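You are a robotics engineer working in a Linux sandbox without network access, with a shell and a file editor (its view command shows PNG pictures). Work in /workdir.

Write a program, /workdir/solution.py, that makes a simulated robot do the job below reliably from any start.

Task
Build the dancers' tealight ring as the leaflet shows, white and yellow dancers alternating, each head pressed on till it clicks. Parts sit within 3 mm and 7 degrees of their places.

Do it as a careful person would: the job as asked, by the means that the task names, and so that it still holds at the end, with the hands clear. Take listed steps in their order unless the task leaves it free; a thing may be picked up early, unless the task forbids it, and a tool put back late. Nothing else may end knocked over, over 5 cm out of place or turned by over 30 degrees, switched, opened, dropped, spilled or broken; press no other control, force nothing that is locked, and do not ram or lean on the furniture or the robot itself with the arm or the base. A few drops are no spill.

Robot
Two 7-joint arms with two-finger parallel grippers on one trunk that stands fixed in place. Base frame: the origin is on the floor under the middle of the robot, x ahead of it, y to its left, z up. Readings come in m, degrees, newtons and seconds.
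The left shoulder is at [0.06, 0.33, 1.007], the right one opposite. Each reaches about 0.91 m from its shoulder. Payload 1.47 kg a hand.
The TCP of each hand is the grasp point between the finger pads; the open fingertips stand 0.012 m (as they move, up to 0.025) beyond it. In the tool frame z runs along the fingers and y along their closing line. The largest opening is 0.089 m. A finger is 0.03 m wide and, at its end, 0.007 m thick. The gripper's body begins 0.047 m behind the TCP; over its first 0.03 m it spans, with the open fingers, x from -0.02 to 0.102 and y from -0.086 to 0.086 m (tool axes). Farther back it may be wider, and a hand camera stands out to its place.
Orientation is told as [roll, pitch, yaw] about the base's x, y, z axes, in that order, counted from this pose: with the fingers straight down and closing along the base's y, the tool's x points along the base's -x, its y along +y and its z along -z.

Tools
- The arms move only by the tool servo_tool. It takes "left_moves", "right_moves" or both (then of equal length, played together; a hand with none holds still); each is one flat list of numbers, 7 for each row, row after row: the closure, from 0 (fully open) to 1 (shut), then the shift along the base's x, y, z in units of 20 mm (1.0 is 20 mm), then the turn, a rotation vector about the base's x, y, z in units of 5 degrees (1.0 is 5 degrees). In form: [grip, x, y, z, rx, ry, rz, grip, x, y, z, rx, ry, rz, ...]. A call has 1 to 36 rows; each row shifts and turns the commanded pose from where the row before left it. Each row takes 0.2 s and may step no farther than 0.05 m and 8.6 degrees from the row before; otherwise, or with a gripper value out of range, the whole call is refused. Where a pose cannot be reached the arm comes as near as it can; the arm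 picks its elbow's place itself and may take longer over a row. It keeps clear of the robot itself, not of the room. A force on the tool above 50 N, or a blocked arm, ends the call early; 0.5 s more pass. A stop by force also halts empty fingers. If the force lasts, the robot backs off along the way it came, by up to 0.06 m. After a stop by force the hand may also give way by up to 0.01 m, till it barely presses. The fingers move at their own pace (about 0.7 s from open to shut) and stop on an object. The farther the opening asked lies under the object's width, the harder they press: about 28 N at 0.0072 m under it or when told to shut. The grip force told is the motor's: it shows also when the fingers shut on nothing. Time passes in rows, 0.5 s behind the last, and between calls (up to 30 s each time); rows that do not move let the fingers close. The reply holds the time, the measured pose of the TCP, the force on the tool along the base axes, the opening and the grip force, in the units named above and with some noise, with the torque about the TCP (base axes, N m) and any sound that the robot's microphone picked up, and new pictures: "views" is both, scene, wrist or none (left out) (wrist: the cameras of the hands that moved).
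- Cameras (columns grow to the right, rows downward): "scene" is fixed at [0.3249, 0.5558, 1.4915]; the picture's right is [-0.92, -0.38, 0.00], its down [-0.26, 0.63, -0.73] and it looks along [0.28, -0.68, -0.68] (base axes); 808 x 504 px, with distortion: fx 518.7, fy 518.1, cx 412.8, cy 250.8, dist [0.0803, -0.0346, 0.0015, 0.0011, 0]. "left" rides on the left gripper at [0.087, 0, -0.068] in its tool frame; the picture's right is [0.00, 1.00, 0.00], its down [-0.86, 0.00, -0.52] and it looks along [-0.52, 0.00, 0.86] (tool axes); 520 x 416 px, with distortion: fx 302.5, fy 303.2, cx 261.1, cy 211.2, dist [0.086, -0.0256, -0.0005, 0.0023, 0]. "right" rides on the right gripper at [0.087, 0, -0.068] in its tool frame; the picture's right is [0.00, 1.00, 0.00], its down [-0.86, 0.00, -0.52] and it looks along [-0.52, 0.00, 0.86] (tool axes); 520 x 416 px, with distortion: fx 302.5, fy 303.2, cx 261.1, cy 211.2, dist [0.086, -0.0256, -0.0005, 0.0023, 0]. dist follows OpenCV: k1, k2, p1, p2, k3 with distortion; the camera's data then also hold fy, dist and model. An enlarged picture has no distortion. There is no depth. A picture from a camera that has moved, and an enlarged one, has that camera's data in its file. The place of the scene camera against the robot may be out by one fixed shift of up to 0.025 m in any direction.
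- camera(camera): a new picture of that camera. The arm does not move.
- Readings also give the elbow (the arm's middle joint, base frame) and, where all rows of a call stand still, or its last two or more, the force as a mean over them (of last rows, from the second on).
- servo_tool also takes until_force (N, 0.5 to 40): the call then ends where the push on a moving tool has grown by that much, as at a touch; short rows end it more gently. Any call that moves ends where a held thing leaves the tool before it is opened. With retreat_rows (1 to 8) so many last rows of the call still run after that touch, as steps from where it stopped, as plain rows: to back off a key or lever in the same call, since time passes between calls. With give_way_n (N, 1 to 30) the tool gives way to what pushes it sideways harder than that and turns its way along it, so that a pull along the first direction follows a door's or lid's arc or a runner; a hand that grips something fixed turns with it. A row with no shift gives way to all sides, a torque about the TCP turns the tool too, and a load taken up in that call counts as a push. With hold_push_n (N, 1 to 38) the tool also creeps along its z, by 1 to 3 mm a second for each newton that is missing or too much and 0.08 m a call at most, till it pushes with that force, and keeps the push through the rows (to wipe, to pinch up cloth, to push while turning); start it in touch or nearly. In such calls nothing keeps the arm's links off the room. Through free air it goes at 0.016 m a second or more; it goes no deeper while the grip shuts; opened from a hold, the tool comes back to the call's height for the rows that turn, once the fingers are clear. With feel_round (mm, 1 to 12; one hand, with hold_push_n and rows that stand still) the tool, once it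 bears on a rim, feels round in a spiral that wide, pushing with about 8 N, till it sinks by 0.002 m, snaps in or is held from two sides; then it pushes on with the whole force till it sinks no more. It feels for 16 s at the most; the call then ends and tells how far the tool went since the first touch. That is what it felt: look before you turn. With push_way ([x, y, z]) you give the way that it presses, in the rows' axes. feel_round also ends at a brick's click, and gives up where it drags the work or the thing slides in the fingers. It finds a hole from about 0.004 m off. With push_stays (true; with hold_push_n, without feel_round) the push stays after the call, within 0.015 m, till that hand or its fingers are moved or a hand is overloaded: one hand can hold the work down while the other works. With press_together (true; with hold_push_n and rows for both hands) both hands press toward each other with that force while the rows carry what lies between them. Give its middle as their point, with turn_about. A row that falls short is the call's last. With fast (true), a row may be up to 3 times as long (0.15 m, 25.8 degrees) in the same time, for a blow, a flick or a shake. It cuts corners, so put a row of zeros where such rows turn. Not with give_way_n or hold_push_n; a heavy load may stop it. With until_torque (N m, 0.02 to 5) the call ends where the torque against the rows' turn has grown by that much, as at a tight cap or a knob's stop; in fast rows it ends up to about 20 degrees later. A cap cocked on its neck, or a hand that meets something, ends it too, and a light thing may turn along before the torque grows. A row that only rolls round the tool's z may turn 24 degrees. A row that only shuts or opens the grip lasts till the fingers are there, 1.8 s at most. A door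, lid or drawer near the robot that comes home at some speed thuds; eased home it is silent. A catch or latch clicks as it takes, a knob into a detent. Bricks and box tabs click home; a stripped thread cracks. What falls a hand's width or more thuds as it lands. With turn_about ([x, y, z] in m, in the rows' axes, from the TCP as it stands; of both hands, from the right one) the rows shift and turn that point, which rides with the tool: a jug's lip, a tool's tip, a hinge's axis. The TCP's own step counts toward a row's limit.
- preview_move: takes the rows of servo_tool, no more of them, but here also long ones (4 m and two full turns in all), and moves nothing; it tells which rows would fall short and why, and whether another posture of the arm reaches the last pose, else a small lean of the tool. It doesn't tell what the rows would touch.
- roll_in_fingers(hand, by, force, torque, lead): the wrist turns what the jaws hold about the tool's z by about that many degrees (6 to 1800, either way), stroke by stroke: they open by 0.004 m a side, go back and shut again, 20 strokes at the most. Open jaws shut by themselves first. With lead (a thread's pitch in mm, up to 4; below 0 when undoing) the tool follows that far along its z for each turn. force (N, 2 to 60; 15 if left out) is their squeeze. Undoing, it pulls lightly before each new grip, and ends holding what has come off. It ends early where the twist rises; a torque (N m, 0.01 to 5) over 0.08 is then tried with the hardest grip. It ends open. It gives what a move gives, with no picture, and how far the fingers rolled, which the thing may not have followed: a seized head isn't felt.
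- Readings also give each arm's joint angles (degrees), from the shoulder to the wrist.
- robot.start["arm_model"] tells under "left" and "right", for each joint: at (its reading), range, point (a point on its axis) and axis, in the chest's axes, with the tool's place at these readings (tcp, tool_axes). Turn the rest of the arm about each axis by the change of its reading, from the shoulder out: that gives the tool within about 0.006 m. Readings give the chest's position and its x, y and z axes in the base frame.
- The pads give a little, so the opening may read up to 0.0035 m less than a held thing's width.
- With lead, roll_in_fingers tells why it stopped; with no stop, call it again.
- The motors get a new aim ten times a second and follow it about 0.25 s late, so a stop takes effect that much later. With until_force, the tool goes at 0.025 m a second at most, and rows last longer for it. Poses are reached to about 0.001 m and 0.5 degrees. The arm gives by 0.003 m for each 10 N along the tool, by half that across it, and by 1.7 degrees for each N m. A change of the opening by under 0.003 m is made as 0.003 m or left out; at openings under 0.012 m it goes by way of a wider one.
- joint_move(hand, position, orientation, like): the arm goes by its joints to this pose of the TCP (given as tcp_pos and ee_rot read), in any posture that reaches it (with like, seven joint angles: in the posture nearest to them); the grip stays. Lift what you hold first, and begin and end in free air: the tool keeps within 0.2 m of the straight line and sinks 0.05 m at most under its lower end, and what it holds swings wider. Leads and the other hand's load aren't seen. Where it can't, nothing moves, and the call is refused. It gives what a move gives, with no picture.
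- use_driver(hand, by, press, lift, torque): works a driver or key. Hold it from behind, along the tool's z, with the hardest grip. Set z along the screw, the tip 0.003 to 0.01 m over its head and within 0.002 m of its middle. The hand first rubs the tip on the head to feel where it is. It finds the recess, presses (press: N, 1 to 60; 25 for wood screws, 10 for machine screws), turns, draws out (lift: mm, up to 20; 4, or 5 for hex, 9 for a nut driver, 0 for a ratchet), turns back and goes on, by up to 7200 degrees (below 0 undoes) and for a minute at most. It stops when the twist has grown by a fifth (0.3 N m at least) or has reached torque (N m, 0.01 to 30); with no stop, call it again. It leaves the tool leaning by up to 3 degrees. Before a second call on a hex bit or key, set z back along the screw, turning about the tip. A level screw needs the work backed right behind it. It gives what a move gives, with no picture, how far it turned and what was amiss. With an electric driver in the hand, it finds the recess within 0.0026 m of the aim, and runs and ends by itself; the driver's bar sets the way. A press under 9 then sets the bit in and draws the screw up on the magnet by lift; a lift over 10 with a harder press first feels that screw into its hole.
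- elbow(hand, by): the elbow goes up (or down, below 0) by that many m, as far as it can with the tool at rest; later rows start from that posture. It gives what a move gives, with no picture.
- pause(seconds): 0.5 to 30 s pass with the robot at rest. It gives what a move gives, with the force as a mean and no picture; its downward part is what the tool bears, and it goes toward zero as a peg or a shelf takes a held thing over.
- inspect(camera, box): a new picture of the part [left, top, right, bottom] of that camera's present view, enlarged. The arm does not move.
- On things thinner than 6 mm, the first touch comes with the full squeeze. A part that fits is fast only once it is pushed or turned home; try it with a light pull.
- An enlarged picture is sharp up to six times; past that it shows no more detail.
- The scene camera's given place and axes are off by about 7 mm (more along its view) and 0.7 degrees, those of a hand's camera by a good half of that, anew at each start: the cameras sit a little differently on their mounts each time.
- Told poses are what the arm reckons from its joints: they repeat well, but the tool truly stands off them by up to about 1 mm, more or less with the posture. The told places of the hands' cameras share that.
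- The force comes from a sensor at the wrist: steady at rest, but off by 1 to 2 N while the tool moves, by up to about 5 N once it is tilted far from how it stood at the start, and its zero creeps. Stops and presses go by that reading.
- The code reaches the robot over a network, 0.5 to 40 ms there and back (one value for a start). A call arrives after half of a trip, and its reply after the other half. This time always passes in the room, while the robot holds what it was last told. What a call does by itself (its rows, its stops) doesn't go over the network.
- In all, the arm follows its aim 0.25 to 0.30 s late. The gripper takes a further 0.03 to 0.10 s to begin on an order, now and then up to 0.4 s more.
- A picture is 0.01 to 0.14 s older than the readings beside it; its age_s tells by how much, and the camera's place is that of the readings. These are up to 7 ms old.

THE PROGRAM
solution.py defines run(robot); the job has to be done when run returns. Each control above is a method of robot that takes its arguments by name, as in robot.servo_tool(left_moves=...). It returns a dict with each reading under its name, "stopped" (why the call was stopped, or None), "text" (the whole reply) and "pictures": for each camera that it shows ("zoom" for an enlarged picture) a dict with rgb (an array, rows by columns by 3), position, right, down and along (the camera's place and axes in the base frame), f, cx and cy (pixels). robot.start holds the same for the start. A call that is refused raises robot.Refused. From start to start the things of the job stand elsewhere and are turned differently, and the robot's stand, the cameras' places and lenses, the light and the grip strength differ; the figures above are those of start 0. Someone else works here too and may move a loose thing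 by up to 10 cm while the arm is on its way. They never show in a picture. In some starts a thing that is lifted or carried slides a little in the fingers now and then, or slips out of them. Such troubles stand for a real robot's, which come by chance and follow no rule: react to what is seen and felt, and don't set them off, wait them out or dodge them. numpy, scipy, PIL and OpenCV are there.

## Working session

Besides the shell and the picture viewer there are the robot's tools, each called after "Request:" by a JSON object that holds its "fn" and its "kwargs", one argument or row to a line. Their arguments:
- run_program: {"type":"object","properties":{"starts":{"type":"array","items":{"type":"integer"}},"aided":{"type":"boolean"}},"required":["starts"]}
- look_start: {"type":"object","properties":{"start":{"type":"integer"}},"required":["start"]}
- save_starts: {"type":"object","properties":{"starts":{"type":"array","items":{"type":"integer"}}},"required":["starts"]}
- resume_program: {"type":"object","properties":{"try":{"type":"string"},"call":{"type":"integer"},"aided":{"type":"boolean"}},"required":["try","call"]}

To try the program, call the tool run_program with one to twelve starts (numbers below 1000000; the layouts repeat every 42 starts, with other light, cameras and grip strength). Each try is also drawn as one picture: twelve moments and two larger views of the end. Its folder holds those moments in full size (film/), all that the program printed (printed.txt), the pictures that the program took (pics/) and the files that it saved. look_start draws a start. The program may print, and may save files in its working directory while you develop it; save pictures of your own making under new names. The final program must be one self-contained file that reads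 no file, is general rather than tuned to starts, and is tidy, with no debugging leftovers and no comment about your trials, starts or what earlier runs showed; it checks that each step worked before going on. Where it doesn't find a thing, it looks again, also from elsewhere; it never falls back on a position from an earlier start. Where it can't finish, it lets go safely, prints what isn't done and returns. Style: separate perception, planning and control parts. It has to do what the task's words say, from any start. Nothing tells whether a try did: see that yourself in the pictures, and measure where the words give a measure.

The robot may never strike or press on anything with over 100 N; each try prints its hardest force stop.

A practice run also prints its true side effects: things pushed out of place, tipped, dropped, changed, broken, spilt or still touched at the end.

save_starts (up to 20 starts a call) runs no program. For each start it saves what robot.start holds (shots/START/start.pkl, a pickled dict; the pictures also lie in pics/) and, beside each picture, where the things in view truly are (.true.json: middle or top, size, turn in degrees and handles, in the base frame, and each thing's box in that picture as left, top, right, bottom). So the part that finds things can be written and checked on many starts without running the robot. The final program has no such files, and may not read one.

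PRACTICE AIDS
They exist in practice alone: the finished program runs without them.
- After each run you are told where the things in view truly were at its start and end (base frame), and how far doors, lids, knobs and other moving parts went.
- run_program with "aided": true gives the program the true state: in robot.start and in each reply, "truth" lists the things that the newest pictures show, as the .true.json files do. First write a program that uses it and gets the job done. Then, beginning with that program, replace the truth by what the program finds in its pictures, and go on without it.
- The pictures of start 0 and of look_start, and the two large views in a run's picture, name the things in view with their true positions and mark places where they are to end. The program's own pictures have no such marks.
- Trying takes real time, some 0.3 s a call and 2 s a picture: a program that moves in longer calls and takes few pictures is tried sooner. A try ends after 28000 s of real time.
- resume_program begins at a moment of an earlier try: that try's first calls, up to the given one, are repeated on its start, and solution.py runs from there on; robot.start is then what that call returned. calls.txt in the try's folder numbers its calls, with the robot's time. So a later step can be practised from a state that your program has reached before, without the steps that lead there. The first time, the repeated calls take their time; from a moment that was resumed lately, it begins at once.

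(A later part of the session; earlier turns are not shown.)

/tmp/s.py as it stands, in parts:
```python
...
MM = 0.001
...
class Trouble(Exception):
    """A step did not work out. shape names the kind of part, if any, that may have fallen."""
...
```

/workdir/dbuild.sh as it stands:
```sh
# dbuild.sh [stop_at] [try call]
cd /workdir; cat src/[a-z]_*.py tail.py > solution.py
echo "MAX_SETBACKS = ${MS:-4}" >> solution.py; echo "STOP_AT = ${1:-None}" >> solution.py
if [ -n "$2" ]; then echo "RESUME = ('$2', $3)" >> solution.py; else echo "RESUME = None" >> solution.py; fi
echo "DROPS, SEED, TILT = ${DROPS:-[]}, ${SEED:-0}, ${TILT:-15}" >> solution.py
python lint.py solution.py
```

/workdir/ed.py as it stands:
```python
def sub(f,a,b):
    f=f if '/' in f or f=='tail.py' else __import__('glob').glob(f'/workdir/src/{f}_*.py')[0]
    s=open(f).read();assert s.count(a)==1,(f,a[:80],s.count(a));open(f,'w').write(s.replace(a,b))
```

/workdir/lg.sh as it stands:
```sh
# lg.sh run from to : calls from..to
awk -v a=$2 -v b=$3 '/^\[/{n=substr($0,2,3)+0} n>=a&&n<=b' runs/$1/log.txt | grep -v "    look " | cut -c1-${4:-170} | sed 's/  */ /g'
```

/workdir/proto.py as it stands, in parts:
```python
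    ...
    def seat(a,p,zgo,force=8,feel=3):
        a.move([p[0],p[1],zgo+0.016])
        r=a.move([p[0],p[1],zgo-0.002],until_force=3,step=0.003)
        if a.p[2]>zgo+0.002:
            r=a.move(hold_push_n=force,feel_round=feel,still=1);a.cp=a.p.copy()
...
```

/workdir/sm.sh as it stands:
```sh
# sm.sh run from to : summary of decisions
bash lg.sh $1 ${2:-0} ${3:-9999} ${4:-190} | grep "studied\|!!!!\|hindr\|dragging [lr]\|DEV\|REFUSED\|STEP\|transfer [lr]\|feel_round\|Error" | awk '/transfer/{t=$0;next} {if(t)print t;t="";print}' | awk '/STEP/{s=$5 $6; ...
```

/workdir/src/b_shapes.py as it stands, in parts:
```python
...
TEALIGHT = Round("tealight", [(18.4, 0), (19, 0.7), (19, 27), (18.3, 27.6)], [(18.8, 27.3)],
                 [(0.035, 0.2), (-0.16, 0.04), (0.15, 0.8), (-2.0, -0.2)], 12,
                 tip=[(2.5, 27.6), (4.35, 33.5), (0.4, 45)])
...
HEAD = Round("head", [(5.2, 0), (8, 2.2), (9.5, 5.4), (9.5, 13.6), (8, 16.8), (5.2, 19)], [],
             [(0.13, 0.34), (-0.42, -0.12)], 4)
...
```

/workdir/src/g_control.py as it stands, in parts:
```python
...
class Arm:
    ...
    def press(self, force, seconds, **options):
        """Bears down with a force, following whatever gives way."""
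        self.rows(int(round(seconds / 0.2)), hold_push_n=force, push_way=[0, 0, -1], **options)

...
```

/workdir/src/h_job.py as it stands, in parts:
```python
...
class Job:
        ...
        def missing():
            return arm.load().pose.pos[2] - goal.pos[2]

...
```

```bash
cd /workdir && python - <<'E'
from ed import sub
sub('e','(0.7 * MM, 0.3 * MM, 0.5 * MM), (0.1, 0.7, 0.1),','(0.4 * MM, 0.3 * MM, MM), (0.1, 0.7, 0.1),')
sub('h','''        if missing() > seat.depth - 3 * MM:
            raise Trouble(f"the {shape.name} does not go in")
        if shape is not TEALIGHT and missing() > 2.5 * MM:
            arm.press(10, 1.0)
''','''        if shape is not TEALIGHT and 2.5 * MM < missing() < seat.depth - 3 * MM:
            arm.press(10, 1.0)
        if missing() > (3 * MM if shape is HEAD else seat.depth - 3 * MM):
            raise Trouble(f"the {shape.name} does not go in")
''')
E
MS=14 bash dbuild.sh; grep -a "head .*(0\|with_hole\|transfer [lr]\|STEP" runs/034_start171/log.txt | sed -n '/^\[52/,/^\[62/p' | cut -c1-200 | grep -v seen_at
```

```text
[520  700.0] in_hand head [0.5662 0.0719 0.8616] lean 0.2 yaw -143.1 sc 0.86 | err [ 0.2 -1.1 -0.4] tilt 0 yaw 125.0 change [0.5 0.1 0.2] (0.0s)
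[526  707.8] ==== STEP filled 11 real 623
[535  720.5] ==== STEP filled 11 real 636
[540  728.4] studied head [0.7349 0.1798 0.7495] lean 90.0 yaw -51.1 sc 0.87 | err [-0.1 -0.2 -0.5] tilt 90 yaw 128.0 (0.7s)
[548  738.7] with_hole_known 90 [[(62, -0.14), (66, 0.02), (52, -0.02)], [(51, 0.37)]] (0.0s)
[548  738.7] transfer left grip [ 0.  0. 28.] pitch 0 open 0.039 [[0.63  0.43  0.768] tilt 0 cam 15 c0] [[ 0.58  -0.035  0.852] tilt 0 cam -8 c2] (0.0s)
[548  738.7] transfer left grip [ 0.  0. 28.] pitch 0 open 0.039 [[0.57  0.432 0.768] tilt 0 cam 15 c0] [[ 0.58  -0.035  0.852] tilt 0 cam -8 c2] (0.0s)
[548  738.7] transfer right grip [ 0.  0. 28.] pitch 0 open 0.039 [[ 0.538 -0.148  0.776] tilt 0 cam 15 c0] [[ 0.58  -0.035  0.852] tilt 0 cam 52 c1] (0.0s)
[548  738.7] transfer right grip [ 0.  0. 30.] pitch 0 open 0.039 [[ 0.548 -0.338  0.77 ] tilt 0 cam -90 c3] [[ 0.58  -0.035  0.854] tilt 0 cam 52 c1] (0.2s)
[548  738.7] transfer left grip [ 0.  0. 28.] pitch 0 open 0.039 [[0.458 0.092 0.768] tilt 0 cam -75 c1] [[ 0.58  -0.035  0.852] tilt 0 cam -8 c2] (0.1s)
[548  738.7] transfer right grip [ 0.  0. 28.] pitch 0 open 0.039 [[ 0.458 -0.048  0.768] tilt 0 cam 90 c2] [[ 0.58  -0.035  0.852] tilt 0 cam 52 c1] (0.1s)
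[548  738.7] transfer left grip [-17.   0.  24.] pitch -30 open 0.039 [[ 0.524 -0.148  0.775] tilt 60 cam -0 c40] [[0.639 0.445 0.769] tilt 30 cam 60 c63] (0.5s)
[548  738.7] transfer left grip [21.  0. 10.] pitch 45 open 0.040 [[0.735 0.18  0.77 ] tilt 0 cam -96 c3] [[ 0.538 -0.148  0.778] tilt 0 cam -135 c6] (0.4s)
[551  746.9] confirmed head [0.7348 0.18   0.7495] lean 90.0 yaw -51.1 sc 0.00 | err [-0.2 -0.  -0.5] tilt 90 yaw 128.0 (0.0s)
[553  748.5] confirmed head [0.7352 0.1802 0.7495] lean 90.0 yaw -51.1 sc 0.00 | err [ 0.2  0.2 -0.5] tilt 90 yaw 128.0 (0.0s)
[559  755.7] in_hand head [0.7353 0.1806 0.8716] lean 90.0 yaw -96.9 sc 0.88 | err [ 0.3  0.6 -0.4] tilt 91 yaw 127.0 change [-0.4 -0.2 -0.3] (0.1s)
[561  757.4] in_hand head [ 0.5383 -0.1485  0.8707] lean 90.0 yaw -74.4 sc 0.84 | err [ 0.3 -0.5 -0.3] tilt 91 yaw 88.0 change [-0.  -0.1 -0.1] (0.1s)
[566  763.6] ==== STEP filled 11 real 676
[572  771.7] studied head [ 0.5398 -0.1484  0.7563] lean 90.0 yaw -91.3 sc 0.83 | err [ 0.8 -1.4 -0.7] tilt 90 yaw 89.0 (0.7s)
[579  781.6] with_hole_known 90 [[(53, 0.24), (40, 0.58)], [(36, -0.21)]] (0.0s)
[579  781.6] transfer right grip [ 0.  0. 28.] pitch 0 open 0.039 [[ 0.538 -0.148  0.776] tilt 0 cam 15 c0] [[ 0.58  -0.035  0.852] tilt 0 cam 52 c1] (0.0s)
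[579  781.6] transfer right grip [ 5.  0. 28.] pitch 0 open 0.039 [[ 0.543 -0.343  0.768] tilt 0 cam 75 c2] [[ 0.577 -0.039  0.852] tilt 0 cam 52 c1] (0.2s)
[579  781.6] transfer right grip [ 0.  0. 28.] pitch 0 open 0.039 [[ 0.458 -0.048  0.768] tilt 0 cam 90 c2] [[ 0.58  -0.035  0.852] tilt 0 cam 52 c1] (0.1s)
[579  781.6] transfer left grip [ 0.  0. 28.] pitch 0 open 0.039 [[0.482 0.132 0.768] tilt 0 cam -0 c1] [[ 0.58  -0.035  0.852] tilt 0 cam -8 c2] (0.1s)
[579  781.6] transfer left grip [ 0.  0. 28.] pitch 0 open 0.039 [[0.458 0.092 0.768] tilt 0 cam -75 c1] [[ 0.58  -0.035  0.852] tilt 0 cam -8 c2] (0.1s)
[579  781.6] transfer left grip [21.  0. 21.] pitch 45 open 0.039 [[ 0.528 -0.148  0.777] tilt 45 cam 179 c49] [[ 0.517 -0.148  0.776] tilt 45 cam -0 c89] (0.4s)
[585  792.8] confirmed head [ 0.5394 -0.1484  0.7564] lean 90.0 yaw -91.3 sc 0.00 | err [ 0.4 -1.4 -0.6] tilt 90 yaw 89.0 (0.0s)
[587  794.4] confirmed head [ 0.5414 -0.148   0.7565] lean 90.0 yaw -91.3 sc 0.00 | err [ 2.4 -1.  -0.5] tilt 90 yaw 89.0 (0.0s)
[593  802.0] in_hand head [ 0.5402 -0.1479  0.8765] lean 89.8 yaw -1.8 sc 0.80 | err [ 2.2 -0.9  0.5] tilt 90 yaw 89.0 change [-0.4 -0.3 -0.4] (0.1s)
[597  807.9] in_hand head [ 0.5366 -0.1484  0.8768] lean 0.3 yaw 179.6 sc 0.81 | err [-0.4 -0.4 -3.2] tilt 1 yaw -57.0 change [-0.2  0.4 -0.2] (0.1s)
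[602  814.2] ==== STEP filled 11 real 728
[610  826.6] studied head [ 0.5393 -0.1478  0.7572] lean 0.0 yaw 3.8 sc 0.86 | err [ 1.3 -0.8  0.2] tilt 0 yaw -57.0 (0.8s)
[610  826.6] with_hole_known 0 [[], [(36, -0.06), (36, -0.05)]] (0.0s)
[610  826.6] transfer right grip [ 0.  0. 28.] pitch 0 open 0.039 [[ 0.539 -0.148  0.776] tilt 0 cam 4 c4] [[ 0.58  -0.035  0.852] tilt 0 cam -113 c10] (0.3s)
[613  832.4] confirmed head [ 0.5389 -0.1482  0.7572] lean 0.0 yaw 3.8 sc 0.00 | err [ 0.9 -1.2  0.2] tilt 0 yaw -57.0 (0.0s)
[615  834.0] confirmed head [ 0.539  -0.1482  0.7572] lean 0.0 yaw 3.8 sc 0.00 | err [ 1.  -1.2  0.2] tilt 0 yaw -57.0 (0.0s)
[621  840.9] in_hand head [ 0.5389 -0.1483  0.8713] lean 0.4 yaw -176.2 sc 0.88 | err [-0.1 -0.3 -0.7] tilt 0 yaw -56.0 change [-0.5  0.6 -0.3] (0.1s)
```

Request:
{"fn": "run_program", "kwargs": {
  "starts": [176,135,136,137,138,139,140,141,142,143],
  "aided": true
}}

```text
start 176: the program ran to its end; ended at 1138 s after 805 calls; force stops 0; side effects: none; picture: runs/035_start176/film.png
truly, at the start (base frame, m): slotted disc middle [0.537, 0.111, 0.749], turned -101.0 degrees; dancer middle [0.455, 0.434, 0.791], turned -86.0 degrees; dancer middle [0.525, 0.439, 0.791], turned -86.0 degrees; dancer middle [0.595, 0.444, 0.791], turned -86.0 degrees; dancer middle [0.602, 0.355, 0.791], turned -86.0 degrees; dancer middle [0.532, 0.349, 0.791], turned -86.0 degrees; dancer middle [0.462, 0.344, 0.791], turned -86.0 degrees; brass holder middle [0.385, 0.068, 0.752], turned -78.0 degrees; battery tealight middle [0.396, -0.03, 0.763], turned 28.0 degrees; clear tube shade middle [0.632, -0.126, 0.785], turned -91.0 degrees; bead head middle [0.401, 0.189, 0.749], turned 121.0 degrees; bead head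 middle [0.483, -0.248, 0.749], turned 11.0 degrees; bead head middle [0.37, -0.099, 0.749], turned -147.0 degrees; bead head middle [0.736, -0.197, 0.749], turned 135.0 degrees; bead head middle [0.532, -0.124, 0.757], turned -91.0 degrees; bead head middle [0.41, -0.21, 0.749], turned -64.0 degrees
truly, at the end (base frame, m): slotted disc middle [0.538, 0.111, 0.749], turned -101.0 degrees; dancer middle [0.578, 0.157, 0.791], turned 139.0 degrees; dancer middle [0.498, 0.065, 0.791], turned 139.0 degrees; dancer middle [0.558, 0.053, 0.791], turned -161.0 degrees; dancer middle [0.598, 0.1, 0.791], turned -101.0 degrees; dancer middle [0.478, 0.122, 0.791], turned -101.0 degrees; dancer middle [0.518, 0.169, 0.791], turned 19.0 degrees; brass holder middle [0.538, 0.111, 0.76], turned -82.0 degrees; battery tealight middle [0.537, 0.112, 0.775], turned 44.0 degrees; clear tube shade middle [0.538, 0.112, 0.795], turned -71.0 degrees; bead head middle [0.478, 0.122, 0.834], turned -115.0 degrees; bead head middle [0.598, 0.1, 0.834], turned -128.0 degrees; bead head middle [0.558, 0.053, 0.834], turned -170.0 degrees; bead head middle [0.518, 0.169, 0.834], turned -158.0 degrees; bead head middle [0.498, 0.065, 0.834], turned 144.0 degrees; bead head middle [0.578, 0.157, 0.834], turned -91.0 degrees
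The ring is built.
filled 15 calls 805 clock 1137.9 real 1206

start 135: the program ran to its end; ended at 692 s after 525 calls; force stops 0; side effects: none; picture: runs/035_start135/film.png
truly, at the start (base frame, m): slotted disc middle [0.685, 0.076, 0.749], turned -71.0 degrees; dancer middle [0.565, 0.409, 0.791], turned -102.0 degrees; dancer middle [0.633, 0.395, 0.791], turned -102.0 degrees; dancer middle [0.702, 0.38, 0.791], turned -102.0 degrees; dancer middle [0.683, 0.292, 0.791], turned -102.0 degrees; dancer middle [0.615, 0.307, 0.791], turned -102.0 degrees; dancer middle [0.546, 0.321, 0.791], turned -102.0 degrees; brass holder middle [0.487, -0.219, 0.752], turned 133.0 degrees; battery tealight middle [0.571, -0.328, 0.763], turned 55.0 degrees; clear tube shade middle [0.685, -0.34, 0.777], turned -94.0 degrees; bead head middle [0.712, -0.263, 0.757], turned -174.0 degrees; bead head middle [0.483, -0.032, 0.749], turned 110.0 degrees; bead head middle [0.494, -0.131, 0.749], turned 22.0 degrees; bead head middle [0.822, -0.218, 0.749], turned -33.0 degrees; bead head middle [0.62, -0.18, 0.757], turned -90.0 degrees; bead head middle [0.496, 0.06, 0.749], turned 65.0 degrees
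truly, at the end (base frame, m): slotted disc middle [0.6, 0.021, 0.749], turned -72.0 degrees; dancer middle [0.659, 0.04, 0.791], turned 108.0 degrees; dancer middle [0.543, 0.002, 0.791], turned 108.0 degrees; dancer middle [0.555, 0.062, 0.791], turned -132.0 degrees; dancer middle [0.646, -0.019, 0.791], turned -132.0 degrees; dancer middle [0.588, -0.039, 0.791], turned 168.0 degrees; dancer middle [0.613, 0.081, 0.791], turned 168.0 degrees; brass holder middle [0.601, 0.022, 0.76], turned 155.0 degrees; battery tealight middle [0.601, 0.022, 0.775], turned 90.0 degrees; clear tube shade middle [0.601, 0.022, 0.795], turned -55.0 degrees; bead head middle [0.588, -0.039, 0.834], turned -169.0 degrees; bead head middle [0.555, 0.062, 0.834], turned -127.0 degrees; bead head middle [0.543, 0.002, 0.834], turned 40.0 degrees; bead head middle [0.646, -0.019, 0.834], turned -57.0 degrees; bead head middle [0.613, 0.081, 0.834], turned -39.0 degrees; bead head middle [0.659, 0.04, 0.834], turned 68.0 degrees
The ring is built.
filled 15 calls 525 clock 692.1 real 769

start 136: the program ran to its end; ended at 739 s after 565 calls; force stops 0; side effects: none; picture: runs/035_start136/film.png
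truly, at the start (base frame, m): slotted disc middle [0.649, 0.031, 0.749], turned -70.0 degrees; dancer middle [0.558, 0.313, 0.791], turned -83.0 degrees; dancer middle [0.628, 0.322, 0.791], turned -83.0 degrees; dancer middle [0.697, 0.331, 0.791], turned -83.0 degrees; dancer middle [0.709, 0.242, 0.791], turned -83.0 degrees; dancer middle [0.639, 0.233, 0.791], turned -83.0 degrees; dancer middle [0.57, 0.224, 0.791], turned -83.0 degrees; brass holder middle [0.876, -0.327, 0.752], turned -66.0 degrees; battery tealight middle [0.908, -0.23, 0.763], turned 135.0 degrees; clear tube shade middle [0.586, -0.397, 0.777], turned -165.0 degrees; bead head middle [0.478, -0.052, 0.749], turned -89.0 degrees; bead head middle [0.469, 0.066, 0.749], turned -175.0 degrees; bead head middle [0.715, -0.422, 0.749], turned -32.0 degrees; bead head middle [0.501, -0.153, 0.749], turned -159.0 degrees; bead head middle [0.62, -0.23, 0.757], turned -90.0 degrees; bead head middle [0.509, -0.216, 0.749], turned 114.0 degrees
truly, at the end (base frame, m): slotted disc middle [0.599, 0.017, 0.749], turned -70.0 degrees; dancer middle [0.656, 0.037, 0.791], turned -71.0 degrees; dancer middle [0.61, 0.077, 0.791], turned -10.0 degrees; dancer middle [0.588, -0.043, 0.791], turned -11.0 degrees; dancer middle [0.646, -0.022, 0.791], turned 50.0 degrees; dancer middle [0.553, 0.057, 0.791], turned 50.0 degrees; dancer middle [0.541, -0.003, 0.791], turned -70.0 degrees; brass holder middle [0.599, 0.017, 0.76], turned -16.0 degrees; battery tealight middle [0.599, 0.018, 0.775], turned 77.0 degrees; clear tube shade middle [0.6, 0.018, 0.795], turned -118.0 degrees; bead head middle [0.61, 0.077, 0.834], turned 21.0 degrees; bead head middle [0.656, 0.037, 0.834], turned -3.0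 degrees; bead head middle [0.553, 0.057, 0.834], turned -28.0 degrees; bead head middle [0.541, -0.003, 0.834], turned -154.0 degrees; bead head middle [0.646, -0.022, 0.834], turned -116.0 degrees; bead head middle [0.588, -0.043, 0.834], turned 104.0 degrees
The ring is built.
filled 15 calls 565 clock 738.5 real 777

start 137: the program ran to its end; ended at 634 s after 507 calls; force stops 0; side effects: none; picture: runs/035_start137/film.png
truly, at the start (base frame, m): slotted disc middle [0.585, 0.047, 0.749], turned -76.0 degrees; dancer middle [0.491, 0.334, 0.791], turned -99.0 degrees; dancer middle [0.56, 0.323, 0.791], turned -99.0 degrees; dancer middle [0.629, 0.312, 0.791], turned -99.0 degrees; dancer middle [0.615, 0.223, 0.791], turned -99.0 degrees; dancer middle [0.546, 0.234, 0.791], turned -99.0 degrees; dancer middle [0.476, 0.245, 0.791], turned -99.0 degrees; brass holder middle [0.403, 0.026, 0.752], turned 179.0 degrees; battery tealight middle [0.752, -0.299, 0.763], turned -141.0 degrees; clear tube shade middle [0.681, -0.389, 0.777], turned -56.0 degrees; bead head middle [0.413, -0.182, 0.749], turned -20.0 degrees; bead head middle [0.409, -0.302, 0.749], turned -42.0 degrees; bead head middle [0.538, -0.438, 0.749], turned -164.0 degrees; bead head middle [0.701, -0.221, 0.749], turned -159.0 degrees; bead head middle [0.52, -0.23, 0.757], turned -90.0 degrees; bead head middle [0.405, -0.126, 0.749], turned -50.0 degrees
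truly, at the end (base frame, m): slotted disc middle [0.586, 0.047, 0.749], turned -77.0 degrees; dancer middle [0.645, 0.061, 0.791], turned 103.0 degrees; dancer middle [0.527, 0.032, 0.791], turned 103.0 degrees; dancer middle [0.569, -0.012, 0.791], turned 163.0 degrees; dancer middle [0.628, 0.002, 0.791], turned 43.0 degrees; dancer middle [0.544, 0.091, 0.791], turned 43.0 degrees; dancer middle [0.604, 0.105, 0.791], turned -17.0 degrees; brass holder middle [0.586, 0.046, 0.76], turned -168.0 degrees; battery tealight middle [0.586, 0.046, 0.775], turned -113.0 degrees; clear tube shade middle [0.586, 0.047, 0.795], turned -17.0 degrees; bead head middle [0.569, -0.012, 0.834], turned 22.0 degrees; bead head middle [0.645, 0.061, 0.834], turned -17.0 degrees; bead head middle [0.544, 0.091, 0.834], turned -30.0 degrees; bead head middle [0.527, 0.032, 0.834], turned -117.0 degrees; bead head middle [0.628, 0.002, 0.834], turned -128.0 degrees; bead head middle [0.604, 0.105, 0.834], turned -20.0 degrees
The ring is built.
filled 15 calls 507 clock 634.3 real 709

start 138: the program ran to its end; ended at 899 s after 672 calls; force stops 0; side effects: none; picture: runs/035_start138/film.png
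truly, at the start (base frame, m): slotted disc middle [0.537, 0.082, 0.749], turned -117.0 degrees; dancer middle [0.478, 0.36, 0.791], turned -77.0 degrees; dancer middle [0.546, 0.376, 0.791], turned -77.0 degrees; dancer middle [0.615, 0.392, 0.791], turned -77.0 degrees; dancer middle [0.635, 0.304, 0.791], turned -77.0 degrees; dancer middle [0.567, 0.288, 0.791], turned -77.0 degrees; dancer middle [0.499, 0.273, 0.791], turned -77.0 degrees; brass holder middle [0.755, -0.2, 0.752], turned -157.0 degrees; battery tealight middle [0.398, -0.169, 0.763], turned 90.0 degrees; clear tube shade middle [0.655, -0.285, 0.782], turned 59.0 degrees; bead head middle [0.398, -0.043, 0.749], turned 161.0 degrees; bead head middle [0.532, -0.383, 0.749], turned 110.0 degrees; bead head middle [0.401, -0.244, 0.749], turned -17.0 degrees; bead head middle [0.682, -0.102, 0.749], turned 107.0 degrees; bead head middle [0.52, -0.18, 0.757], turned -90.0 degrees; bead head middle [0.402, 0.014, 0.749], turned 9.0 degrees
truly, at the end (base frame, m): slotted disc middle [0.537, 0.081, 0.749], turned -117.0 degrees; dancer middle [0.589, 0.115, 0.791], turned -57.0 degrees; dancer middle [0.535, 0.142, 0.791], turned 3.0 degrees; dancer middle [0.483, 0.109, 0.791], turned -117.0 degrees; dancer middle [0.592, 0.054, 0.791], turned -117.0 degrees; dancer middle [0.541, 0.021, 0.791], turned 3.0 degrees; dancer middle [0.487, 0.048, 0.791], turned 123.0 degrees; brass holder middle [0.538, 0.082, 0.76], turned -122.0 degrees; battery tealight middle [0.538, 0.083, 0.775], turned 119.0 degrees; clear tube shade middle [0.538, 0.082, 0.795], turned 156.0 degrees; bead head middle [0.535, 0.142, 0.834], turned -164.0 degrees; bead head middle [0.589, 0.115, 0.834], turned 154.0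 degrees; bead head middle [0.483, 0.109, 0.834], turned 31.0 degrees; bead head middle [0.592, 0.054, 0.834], turned -11.0 degrees; bead head middle [0.541, 0.021, 0.834], turned -84.0 degrees; bead head middle [0.487, 0.048, 0.834], turned 62.0 degrees
The ring is built.
filled 15 calls 672 clock 898.5 real 1022

start 139: the program ran to its end; ended at 1149 s after 841 calls; force stops 0; side effects: none; picture: runs/035_start139/film.png
truly, at the start (base frame, m): slotted disc middle [0.587, 0.011, 0.749], turned -92.0 degrees; dancer middle [0.483, 0.332, 0.791], turned -92.0 degrees; dancer middle [0.553, 0.33, 0.791], turned -92.0 degrees; dancer middle [0.623, 0.328, 0.791], turned -92.0 degrees; dancer middle [0.62, 0.238, 0.791], turned -92.0 degrees; dancer middle [0.55, 0.24, 0.791], turned -92.0 degrees; dancer middle [0.48, 0.242, 0.791], turned -92.0 degrees; brass holder middle [0.403, -0.175, 0.752], turned 58.0 degrees; battery tealight middle [0.401, -0.053, 0.763], turned -51.0 degrees; clear tube shade middle [0.754, -0.255, 0.777], turned -4.0 degrees; bead head middle [0.709, -0.177, 0.749], turned -129.0 degrees; bead head middle [0.422, -0.376, 0.749], turned -98.0 degrees; bead head middle [0.464, -0.376, 0.749], turned -59.0 degrees; bead head middle [0.41, 0.144, 0.749], turned 44.0 degrees; bead head middle [0.52, -0.23, 0.757], turned -90.0 degrees; bead head middle [0.387, 0.054, 0.749], turned -36.0 degrees
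truly, at the end (base frame, m): slotted disc middle [0.588, 0.011, 0.749], turned -92.0 degrees; dancer middle [0.649, 0.009, 0.791], turned 88.0 degrees; dancer middle [0.62, 0.063, 0.791], turned 148.0 degrees; dancer middle [0.556, -0.041, 0.791], turned 148.0 degrees; dancer middle [0.527, 0.012, 0.791], turned -92.0 degrees; dancer middle [0.559, 0.064, 0.791], turned 28.0 degrees; dancer middle [0.617, -0.043, 0.791], turned 28.0 degrees; brass holder middle [0.588, 0.011, 0.76], turned 69.0 degrees; battery tealight middle [0.588, 0.012, 0.775], turned -57.0 degrees; clear tube shade middle [0.589, 0.011, 0.795], turned 23.0 degrees; bead head middle [0.527, 0.012, 0.834], turned 64.0 degrees; bead head middle [0.649, 0.009, 0.834], turned -65.0 degrees; bead head middle [0.559, 0.064, 0.834], turned -19.0 degrees; bead head middle [0.556, -0.041, 0.834], turned -19.0 degrees; bead head middle [0.62, 0.063, 0.834], turned -49.0 degrees; bead head middle [0.617, -0.043, 0.834], turned -3.0 degrees
The ring is built.
filled 15 calls 841 clock 1149.2 real 1171

start 140: the program ran to its end; ended at 880 s after 644 calls; force stops 0; side effects: none; picture: runs/035_start140/film.png
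truly, at the start (base frame, m): slotted disc middle [0.636, -0.066, 0.749], turned -80.0 degrees; dancer middle [0.491, 0.213, 0.791], turned -73.0 degrees; dancer middle [0.558, 0.234, 0.791], turned -73.0 degrees; dancer middle [0.625, 0.255, 0.791], turned -73.0 degrees; dancer middle [0.652, 0.169, 0.791], turned -73.0 degrees; dancer middle [0.585, 0.148, 0.791], turned -73.0 degrees; dancer middle [0.519, 0.127, 0.791], turned -73.0 degrees; brass holder middle [0.625, -0.268, 0.76], turned -90.0 degrees; battery tealight middle [0.625, -0.392, 0.77], turned -90.0 degrees; clear tube shade middle [0.558, -0.52, 0.777], turned 117.0 degrees; bead head middle [0.446, -0.248, 0.749], turned 63.0 degrees; bead head middle [0.44, -0.437, 0.749], turned 30.0 degrees; bead head middle [0.773, -0.421, 0.749], turned -100.0 degrees; bead head middle [0.698, -0.472, 0.749], turned 106.0 degrees; bead head middle [0.57, -0.33, 0.757], turned -90.0 degrees; bead head middle [0.453, -0.354, 0.749], turned -156.0 degrees
truly, at the end (base frame, m): slotted disc middle [0.576, -0.022, 0.749], turned -80.0 degrees; dancer middle [0.636, -0.011, 0.791], turned -80.0 degrees; dancer middle [0.596, 0.036, 0.791], turned -20.0 degrees; dancer middle [0.537, 0.025, 0.791], turned 40.0 degrees; dancer middle [0.515, -0.032, 0.791], turned -80.0 degrees; dancer middle [0.555, -0.079, 0.791], turned -20.0 degrees; dancer middle [0.615, -0.068, 0.791], turned -140.0 degrees; brass holder middle [0.576, -0.021, 0.76], turned -72.0 degrees; battery tealight middle [0.576, -0.021, 0.775], turned -53.0 degrees; clear tube shade middle [0.576, -0.021, 0.795], turned 169.0 degrees; bead head middle [0.636, -0.011, 0.834], turned 59.0 degrees; bead head middle [0.615, -0.068, 0.834],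 turned 22.0 degrees; bead head middle [0.537, 0.025, 0.834], turned 13.0 degrees; bead head middle [0.515, -0.032, 0.834], turned 149.0 degrees; bead head middle [0.596, 0.036, 0.834], turned -18.0 degrees; bead head middle [0.555, -0.079, 0.834], turned -157.0 degrees
The ring is built.
filled 15 calls 644 clock 880.5 real 922

start 141: the program ran to its end; ended at 632 s after 504 calls; force stops 0; side effects: none; picture: runs/035_start141/film.png
truly, at the start (base frame, m): slotted disc middle [0.561, 0.021, 0.749], turned -101.0 degrees; dancer middle [0.47, 0.339, 0.791], turned -94.0 degrees; dancer middle [0.539, 0.334, 0.791], turned -94.0 degrees; dancer middle [0.609, 0.328, 0.791], turned -94.0 degrees; dancer middle [0.603, 0.239, 0.791], turned -94.0 degrees; dancer middle [0.533, 0.244, 0.791], turned -94.0 degrees; dancer middle [0.463, 0.249, 0.791], turned -94.0 degrees; brass holder middle [0.393, -0.141, 0.752], turned -50.0 degrees; battery tealight middle [0.642, -0.377, 0.763], turned 73.0 degrees; clear tube shade middle [0.41, 0.013, 0.777], turned 144.0 degrees; bead head middle [0.419, -0.292, 0.749], turned 20.0 degrees; bead head middle [0.407, -0.246, 0.749], turned 39.0 degrees; bead head middle [0.545, -0.407, 0.749], turned -129.0 degrees; bead head middle [0.383, -0.065, 0.749], turned 71.0 degrees; bead head middle [0.52, -0.23, 0.757], turned -90.0 degrees; bead head middle [0.818, -0.255, 0.749], turned 158.0 degrees
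truly, at the end (base frame, m): slotted disc middle [0.562, 0.021, 0.749], turned -101.0 degrees; dancer middle [0.602, 0.067, 0.791], turned 138.0 degrees; dancer middle [0.542, 0.078, 0.791], turned -161.0 degrees; dancer middle [0.582, -0.037, 0.791], turned -161.0 degrees; dancer middle [0.622, 0.009, 0.791], turned -101.0 degrees; dancer middle [0.502, 0.033, 0.791], turned -101.0 degrees; dancer middle [0.522, -0.025, 0.791], turned -41.0 degrees; brass holder middle [0.562, 0.021, 0.76], turned -47.0 degrees; battery tealight middle [0.562, 0.021, 0.775], turned 114.0 degrees; clear tube shade middle [0.562, 0.02, 0.795], turned 157.0 degrees; bead head middle [0.602, 0.067, 0.834], turned 49.0 degrees; bead head middle [0.582, -0.037, 0.834], turned 50.0 degrees; bead head middle [0.522, -0.025, 0.834], turned -91.0 degrees; bead head middle [0.542, 0.078, 0.834], turned 70.0 degrees; bead head middle [0.622, 0.009, 0.834], turned -71.0 degrees; bead head middle [0.502, 0.033, 0.834], turned 160.0 degrees
The ring is built.
filled 15 calls 504 clock 632.3 real 667

start 142: the program ran to its end; ended at 981 s after 734 calls; force stops 0; side effects: none; picture: runs/035_start142/film.png
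truly, at the start (base frame, m): slotted disc middle [0.717, 0.1, 0.749], turned -55.0 degrees; dancer middle [0.623, 0.381, 0.791], turned -86.0 degrees; dancer middle [0.693, 0.385, 0.791], turned -86.0 degrees; dancer middle [0.763, 0.39, 0.791], turned -86.0 degrees; dancer middle [0.768, 0.3, 0.791], turned -86.0 degrees; dancer middle [0.699, 0.295, 0.791], turned -86.0 degrees; dancer middle [0.629, 0.291, 0.791], turned -86.0 degrees; brass holder middle [0.558, -0.19, 0.752], turned 162.0 degrees; battery tealight middle [0.894, -0.233, 0.763], turned 116.0 degrees; clear tube shade middle [0.779, -0.174, 0.785], turned -92.0 degrees; bead head middle [0.634, -0.261, 0.757], turned -90.0 degrees; bead head middle [0.835, -0.348, 0.749], turned -8.0 degrees; bead head middle [0.544, 0.03, 0.749], turned 45.0 degrees; bead head middle [0.555, 0.226, 0.749], turned 57.0 degrees; bead head middle [0.679, -0.171, 0.757], turned -92.0 degrees; bead head middle [0.768, -0.287, 0.749], turned 167.0 degrees
truly, at the end (base frame, m): slotted disc middle [0.602, 0.019, 0.749], turned -56.0 degrees; dancer middle [0.652, 0.053, 0.791], turned 124.0 degrees; dancer middle [0.598, 0.08, 0.791], turned -176.0 degrees; dancer middle [0.607, -0.042, 0.791], turned -176.0 degrees; dancer middle [0.657, -0.008, 0.791], turned 65.0 degrees; dancer middle [0.547, 0.045, 0.791], turned -115.0 degrees; dancer middle [0.552, -0.016, 0.791], turned -56.0 degrees; brass holder middle [0.602, 0.019, 0.76], turned -177.0 degrees; battery tealight middle [0.603, 0.019, 0.775], turned 77.0 degrees; clear tube shade middle [0.603, 0.019, 0.795], turned -73.0 degrees; bead head middle [0.657, -0.008, 0.834], turned -58.0 degrees; bead head middle [0.652, 0.053, 0.834], turned 22.0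 degrees; bead head middle [0.547, 0.045, 0.834], turned 12.0 degrees; bead head middle [0.607, -0.042, 0.834], turned 58.0 degrees; bead head middle [0.552, -0.016, 0.834], turned -75.0 degrees; bead head middle [0.598, 0.08, 0.834], turned -63.0 degrees
The ring is built.
filled 15 calls 734 clock 981.1 real 1013

start 143: the program ran to its end; ended at 741 s after 557 calls; force stops 0; side effects: none; picture: runs/035_start143/film.png
truly, at the start (base frame, m): slotted disc middle [0.575, -0.007, 0.749], turned -82.0 degrees; dancer middle [0.46, 0.269, 0.791], turned -89.0 degrees; dancer middle [0.53, 0.271, 0.791], turned -89.0 degrees; dancer middle [0.6, 0.272, 0.791], turned -89.0 degrees; dancer middle [0.601, 0.182, 0.791], turned -89.0 degrees; dancer middle [0.531, 0.181, 0.791], turned -89.0 degrees; dancer middle [0.461, 0.179, 0.791], turned -89.0 degrees; brass holder middle [0.41, 0.08, 0.752], turned -26.0 degrees; battery tealight middle [0.407, -0.433, 0.763], turned 134.0 degrees; clear tube shade middle [0.62, -0.28, 0.785], turned -90.0 degrees; bead head middle [0.678, -0.195, 0.749], turned -13.0 degrees; bead head middle [0.586, -0.483, 0.749], turned 39.0 degrees; bead head middle [0.431, -0.209, 0.749], turned 49.0 degrees; bead head middle [0.392, 0.015, 0.749], turned -3.0 degrees; bead head middle [0.52, -0.28, 0.757], turned -90.0 degrees; bead head middle [0.683, -0.382, 0.749], turned 57.0 degrees
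truly, at the end (base frame, m): slotted disc middle [0.576, -0.007, 0.749], turned -82.0 degrees; dancer middle [0.539, 0.041, 0.791], turned 38.0 degrees; dancer middle [0.516, -0.015, 0.791], turned -82.0 degrees; dancer middle [0.553, -0.064, 0.791], turned -23.0 degrees; dancer middle [0.613, -0.055, 0.791], turned 38.0 degrees; dancer middle [0.636, 0.001, 0.791], turned -82.0 degrees; dancer middle [0.599, 0.049, 0.791], turned -23.0 degrees; brass holder middle [0.576, -0.007, 0.76], turned -51.0 degrees; battery tealight middle [0.576, -0.007, 0.775], turned -169.0 degrees; clear tube shade middle [0.577, -0.007, 0.795], turned -63.0 degrees; bead head middle [0.553, -0.064, 0.834], turned -156.0 degrees; bead head middle [0.539, 0.041, 0.834], turned 151.0 degrees; bead head middle [0.516, -0.015, 0.834], turned 82.0 degrees; bead head middle [0.613, -0.055, 0.834], turned 0.0 degrees; bead head middle [0.636, 0.001, 0.834], turned -70.0 degrees; bead head middle [0.599, 0.049, 0.834], turned -147.0 degrees
The ring is built.
filled 15 calls 557 clock 741.1 real 796
```

```bash
cd /workdir; for r in runs/035_*; do echo $r; grep -a '!!!!' $r/log.txt | cut -c1-220 | head -20; done
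```

```text
runs/035_start135
runs/035_start136
runs/035_start137
runs/035_start138
[276  358.1] !!!! TROUBLE the yellow dancer slipped out of the fingers @ fill/pick/rise/move/line/rows/call
[323  436.3] !!!! TROUBLE the yellow dancer slipped out of the fingers @ fill/pick/rise/move/line/rows/call
runs/035_start139
[ 68  106.1] !!!! TROUBLE the holder slipped out of the fingers @ fill/pick/rise/move/line/rows/call
[495  662.0] !!!! TROUBLE the head slipped out of the fingers @ fill/pick/rise/move/line/rows/call
[609  824.2] !!!! TROUBLE no loose head is in sight @ fill/choose
[693  939.7] !!!! TROUBLE no loose head is in sight @ fill/choose
runs/035_start140
[ 83  127.8] !!!! TROUBLE the holder slipped out of the fingers @ fill/_insert2/insert/travel/fly/swing/call
[262  366.0] !!!! TROUBLE the yellow dancer slipped out of the fingers @ fill/_insert2/insert/travel/fly/swing/call
runs/035_start141
runs/035_start142
[348  472.6] !!!! TROUBLE the yellow dancer slipped out of the fingers @ fill/pick/rise/move/line/rows/call
runs/035_start143
runs/035_start176
[ 62  102.7] !!!! TROUBLE the holder is not where it was @ fill/pick/confirmed
[535  722.0] !!!! TROUBLE the fingers did not close on the head @ fill/pick
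[640  890.8] !!!! TROUBLE no loose head is in sight @ fill/choose
[704  985.0] !!!! TROUBLE there is no free way for the arm @ fill/put_aside/pick/travel/fly/route
```

```bash
cd /workdir && bash sm.sh 035_start176 440 805 210; echo; bash sm.sh 035_start139 470 841 210
```

```text
[458 613.6] ==== STEP filled 13
[470 629.9] studied head [ 0.482 -0.2476 0.7486] lean 0.0 yaw 0.9 sc 0.87 | err [-1. 0.4 -0.4] tilt 180 yaw 11.0 
[470 629.9] transfer right grip [13. -0. -9.] pitch -55 open 0.039 [[ 0.479 -0.235 0.767] tilt 55 cam -74 c36] [[ 0.503 -0.244 0.769] tilt 35 cam -0 c90] 
[495 663.3] studied head [ 0.483 -0.2468 0.749 ] lean 90.0 yaw 119.9 sc 0.82 | err [ 0. 0.2 -0. ] tilt 90 yaw 89.0 
[495 663.3] transfer left grip [-17. 0. 24.] pitch -30 open 0.039 [[ 0.469 -0.247 0.766] tilt 60 cam -1 c73] [[ 0.417 -0.117 0.769] tilt 30 cam -150 c73] 
[525 708.9] studied head [ 0.4238 -0.1163 0.7496] lean 0.0 yaw 0.2 sc 0.75 | err [-1.2 0.7 -1.4] tilt 39 yaw -66.0 
[525 708.9] transfer left grip [ 0. 0. 28.] pitch 0 open 0.039 [[ 0.424 -0.116 0.768] tilt 0 cam -15 c6] [[0.497 0.065 0.852] tilt 0 cam -161 c10] 
[535 722.0] !!!! TROUBLE the fingers did not close on the head @ fill/pick
[564 778.7] studied head [ 0.4234 -0.117 0.7499] lean 90.0 yaw 42.9 sc 0.77 | err [-1.6 -0. -1.1] tilt 39 yaw -66.0 
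[566 781.9] transfer right grip [-17. 0. 24.] pitch -30 open 0.039 [[ 0.433 -0.127 0.767] tilt 60 cam 133 c104] [[ 0.487 -0.253 0.769] tilt 30 cam -30 c66] 
[597 829.0] studied head [ 0.4832 -0.2429 0.7586] lean 90.0 yaw -44.2 sc 0.29 | err [-8.8 9.1 9.6] tilt 180 yaw 0.0 
[601 834.0] studied head [ 0.5305 -0.1242 0.7569] lean 0.0 yaw -4.9 sc 0.81 | err [-1.5 -0.2 -0.1] tilt 0 yaw -91.0 
[601 834.0] transfer left grip [ 0. 0. 28.] pitch 0 open 0.039 [[ 0.53 -0.124 0.775] tilt 0 cam 25 c6] [[0.498 0.064 0.852] tilt 0 cam -100 c15] 
[623 863.5] ==== STEP filled 14
[635 878.8] studied head [0.6298 0.3174 0.7494] lean 90.0 yaw 10.4 sc 0.35 | err [ 51.8 160.4 -84.6] tilt 0 yaw -91.0 
[640 890.8] studied head [ 0.6543 -0.0419 0.7489] lean 90.0 yaw -35.9 sc 0.24 | err [ 96.3 -94.9 -85.1] tilt 0 yaw -170.0 
[640 890.8] !!!! TROUBLE no loose head is in sight @ fill/choose
[671 938.8] studied head [ 0.4911 -0.2521 0.7493] lean 0.2 yaw 0.1 sc 0.85 | err [-0.9 -0.1 0.3] tilt 180 yaw 0.0 
[671 938.8] transfer right grip [14. -0. -8.] pitch -60 open 0.039 [[ 0.477 -0.256 0.767] tilt 60 cam 15 c36] [[ 0.509 -0.252 0.769] tilt 30 cam -0 c62] 
[700 976.1] studied head [ 0.4932 -0.2523 0.7491] lean 90.0 yaw -88.6 sc 0.86 | err [ 0.2 -0.3 0.1] tilt 90 yaw -89.0 
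[702 978.5] transfer left grip [-17. 0. 24.] pitch -30 open 0.039 [[ 0.479 -0.253 0.767] tilt 60 cam 1 c53] [[ 0.471 -0.085 0.777] tilt 30 cam -120 c76] 
[704 985.0] !!!! TROUBLE there is no free way for the arm @ fill/put_aside/pick/travel/fly/route
[731 1029.3] studied head [ 0.492 -0.2523 0.7492] lean 90.0 yaw 88.0 sc 0.81 | err [-1. -0.3 0.2] tilt 90 yaw -89.0 
[737 1036.8] transfer left grip [-17. 0. 26.] pitch -30 open 0.039 [[ 0.475 -0.252 0.767] tilt 60 cam -2 c48] [[ 0.473 -0.079 0.777] tilt 30 cam -120 c53] 
[769 1087.8] studied head [ 0.4814 -0.0658 0.7576] lean 0.0 yaw -5.6 sc 0.84 | err [0.4 0.2 0.6] tilt 0 yaw 71.0 
[769 1087.8] transfer left grip [-5. 0. 28.] pitch 0 open 0.039 [[ 0.481 -0.071 0.776] tilt 0 cam -96 c6] [[0.599 0.105 0.852] tilt 0 cam 65 c7] 
[791 1118.9] ==== STEP filled 15

[472 631.7] ==== STEP filled 13
[485 649.5] studied head [0.3875 0.053 0.7502] lean 0.0 yaw 3.2 sc 0.86 | err [ 0.5 -1. 1.2] tilt 0 yaw -36.0 
[485 649.5] transfer left grip [ 0. 0. 28.] pitch 0 open 0.039 [[0.388 0.053 0.769] tilt 0 cam -42 c0] [[0.528 0.012 0.852] tilt 0 cam -16 c1] 
[495 662.0] !!!! TROUBLE the head slipped out of the fingers @ fill/pick/rise/move/line/rows/call
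[524 705.7] studied head [0.3806 0.081 0.7503] lean 90.0 yaw 22.3 sc 0.86 | err [-0.4 -0. 0.3] tilt 90 yaw 22.0 
[531 715.5] transfer left grip [19. 0. 21.] pitch 65 open 0.039 [[0.385 0.07 0.769] tilt 25 cam -68 c16] [[0.45 0.12 0.765] tilt 65 cam 30 c76] 
[561 753.2] studied head [0.4774 0.1353 0.7511] lean 90.0 yaw -73.3 sc 0.32 | err [-3.6 -2.7 1.1] tilt 90 yaw 117.0 
[566 762.8] studied head [ 0.7103 -0.1764 0.7504] lean 0.0 yaw -0.6 sc 0.84 | err [1.3 0.6 1.4] tilt 0 yaw -129.0 
[566 762.8] transfer right grip [ 0. 0. 28.] pitch 0 open 0.039 [[ 0.71 -0.176 0.769] tilt 0 cam 149 c8] [[0.527 0.012 0.852] tilt 0 cam -17 c6] 
[587 790.0] ==== STEP filled 14
[600 810.1] studied head [0.6442 0.1992 0.7473] lean 90.0 yaw 13.7 sc 0.34 | err [ 24.2 136.2 -86.7] tilt 0 yaw -49.0 
[604 814.9] studied head [0.4721 0.3377 0.7521] lean 0.0 yaw 2.2 sc 0.32 | err [ -8.9 199.7 2.1] tilt 90 yaw 117.0 
[609 824.2] studied head [ 0.6443 -0.1443 0.7478] lean 90.0 yaw -11.0 sc 0.28 | err [ 88.3 -103.3 -86.2] tilt 0 yaw -19.0 
[609 824.2] !!!! TROUBLE no loose head is in sight @ fill/choose
[638 868.2] studied head [0.4846 0.0989 0.7875] lean 0.1 yaw 0.7 sc -0.00 | err [ 3.6 -39.1 37.5] tilt 90 yaw 117.0 
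[642 871.4] studied head [0.4851 0.1287 0.7575] lean 0.0 yaw -0.0 sc 0.38 | err [ 4.1 -9.3 7.5] tilt 90 yaw 117.0 
[646 875.0] studied head [0.4811 0.1373 0.7501] lean 90.0 yaw -64.4 sc 0.85 | err [ 0.1 -0.7 0.1] tilt 90 yaw 117.0 
[649 880.1] transfer left grip [19. 0. 21.] pitch 65 open 0.039 [[0.491 0.142 0.769] tilt 25 cam 26 c31] [[0.462 0.124 0.765] tilt 65 cam 30 c76] 
[679 919.5] studied head [0.4895 0.1329 0.7569] lean 90.0 yaw -84.5 sc 0.45 | err [-5.5 -3.1 6.9] tilt 90 yaw 94.0 
[683 924.4] studied head [0.6428 0.1973 0.7481] lean 90.0 yaw 174.9 sc 0.36 | err [147.8 61.3 -1.9] tilt 90 yaw 94.0 
[688 932.0] studied head [ 0.6463 -0.3145 0.7493] lean 90.0 yaw -28.3 sc 0.26 | err [ 90.3 -273.5 -84.7] tilt 0 yaw -19.0 
[693 939.7] studied head [0.4689 0.3266 0.7676] lean 90.0 yaw -77.4 sc 0.29 | err [-26.1 190.6 17.6] tilt 90 yaw 94.0 
[693 939.7] !!!! TROUBLE no loose head is in sight @ fill/choose
[722 985.3] studied head [0.4947 0.1342 0.7489] lean 0.0 yaw 0.0 sc 0.00 | err [-0.3 -1.8 -1.1] tilt 90 yaw 94.0 
[726 990.4] studied head [0.4961 0.1083 0.7785] lean 0.1 yaw 0.3 sc -0.03 | err [ 1.1 -27.7 28.5] tilt 90 yaw 94.0 
[730 994.6] studied head [0.4946 0.1356 0.7499] lean 90.0 yaw -88.1 sc 0.84 | err [-0.4 -0.4 -0.1] tilt 90 yaw 94.0 
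[736 1001.7] transfer left grip [21. 0. 10.] pitch 0 open 0.040 [[0.494 0.141 0.77 ] tilt 15 cam -88 c47] [[0.482 0.136 0.77 ] tilt 0 cam 90 c28] 
[762 1039.6] studied head [0.4818 0.1323 0.7502] lean 90.0 yaw -90.3 sc 0.86 | err [ 0.8 -0.7 0.2] tilt 90 yaw -90.0 
[770 1052.7] transfer right grip [19. 0. 18.] pitch 65 open 0.039 [[0.473 0.132 0.769] tilt 25 cam 180 c25] [[0.432 0.108 0.765] tilt 65 cam -30 c122] 
[800 1095.5] studied head [0.4477 0.0962 0.7495] lean 0.0 yaw 1.7 sc 0.86 | err [-0.3 -0.8 0.5] tilt 0 yaw 2.0 
[800 1095.5] transfer left grip [-5. 0. 28.] pitch 0 open 0.039 [[0.443 0.094 0.768] tilt 0 cam -148 c7] [[ 0.613 -0.045 0.852] tilt 0 cam -152 c8] 
[824 1125.7] ==== STEP filled 15
```

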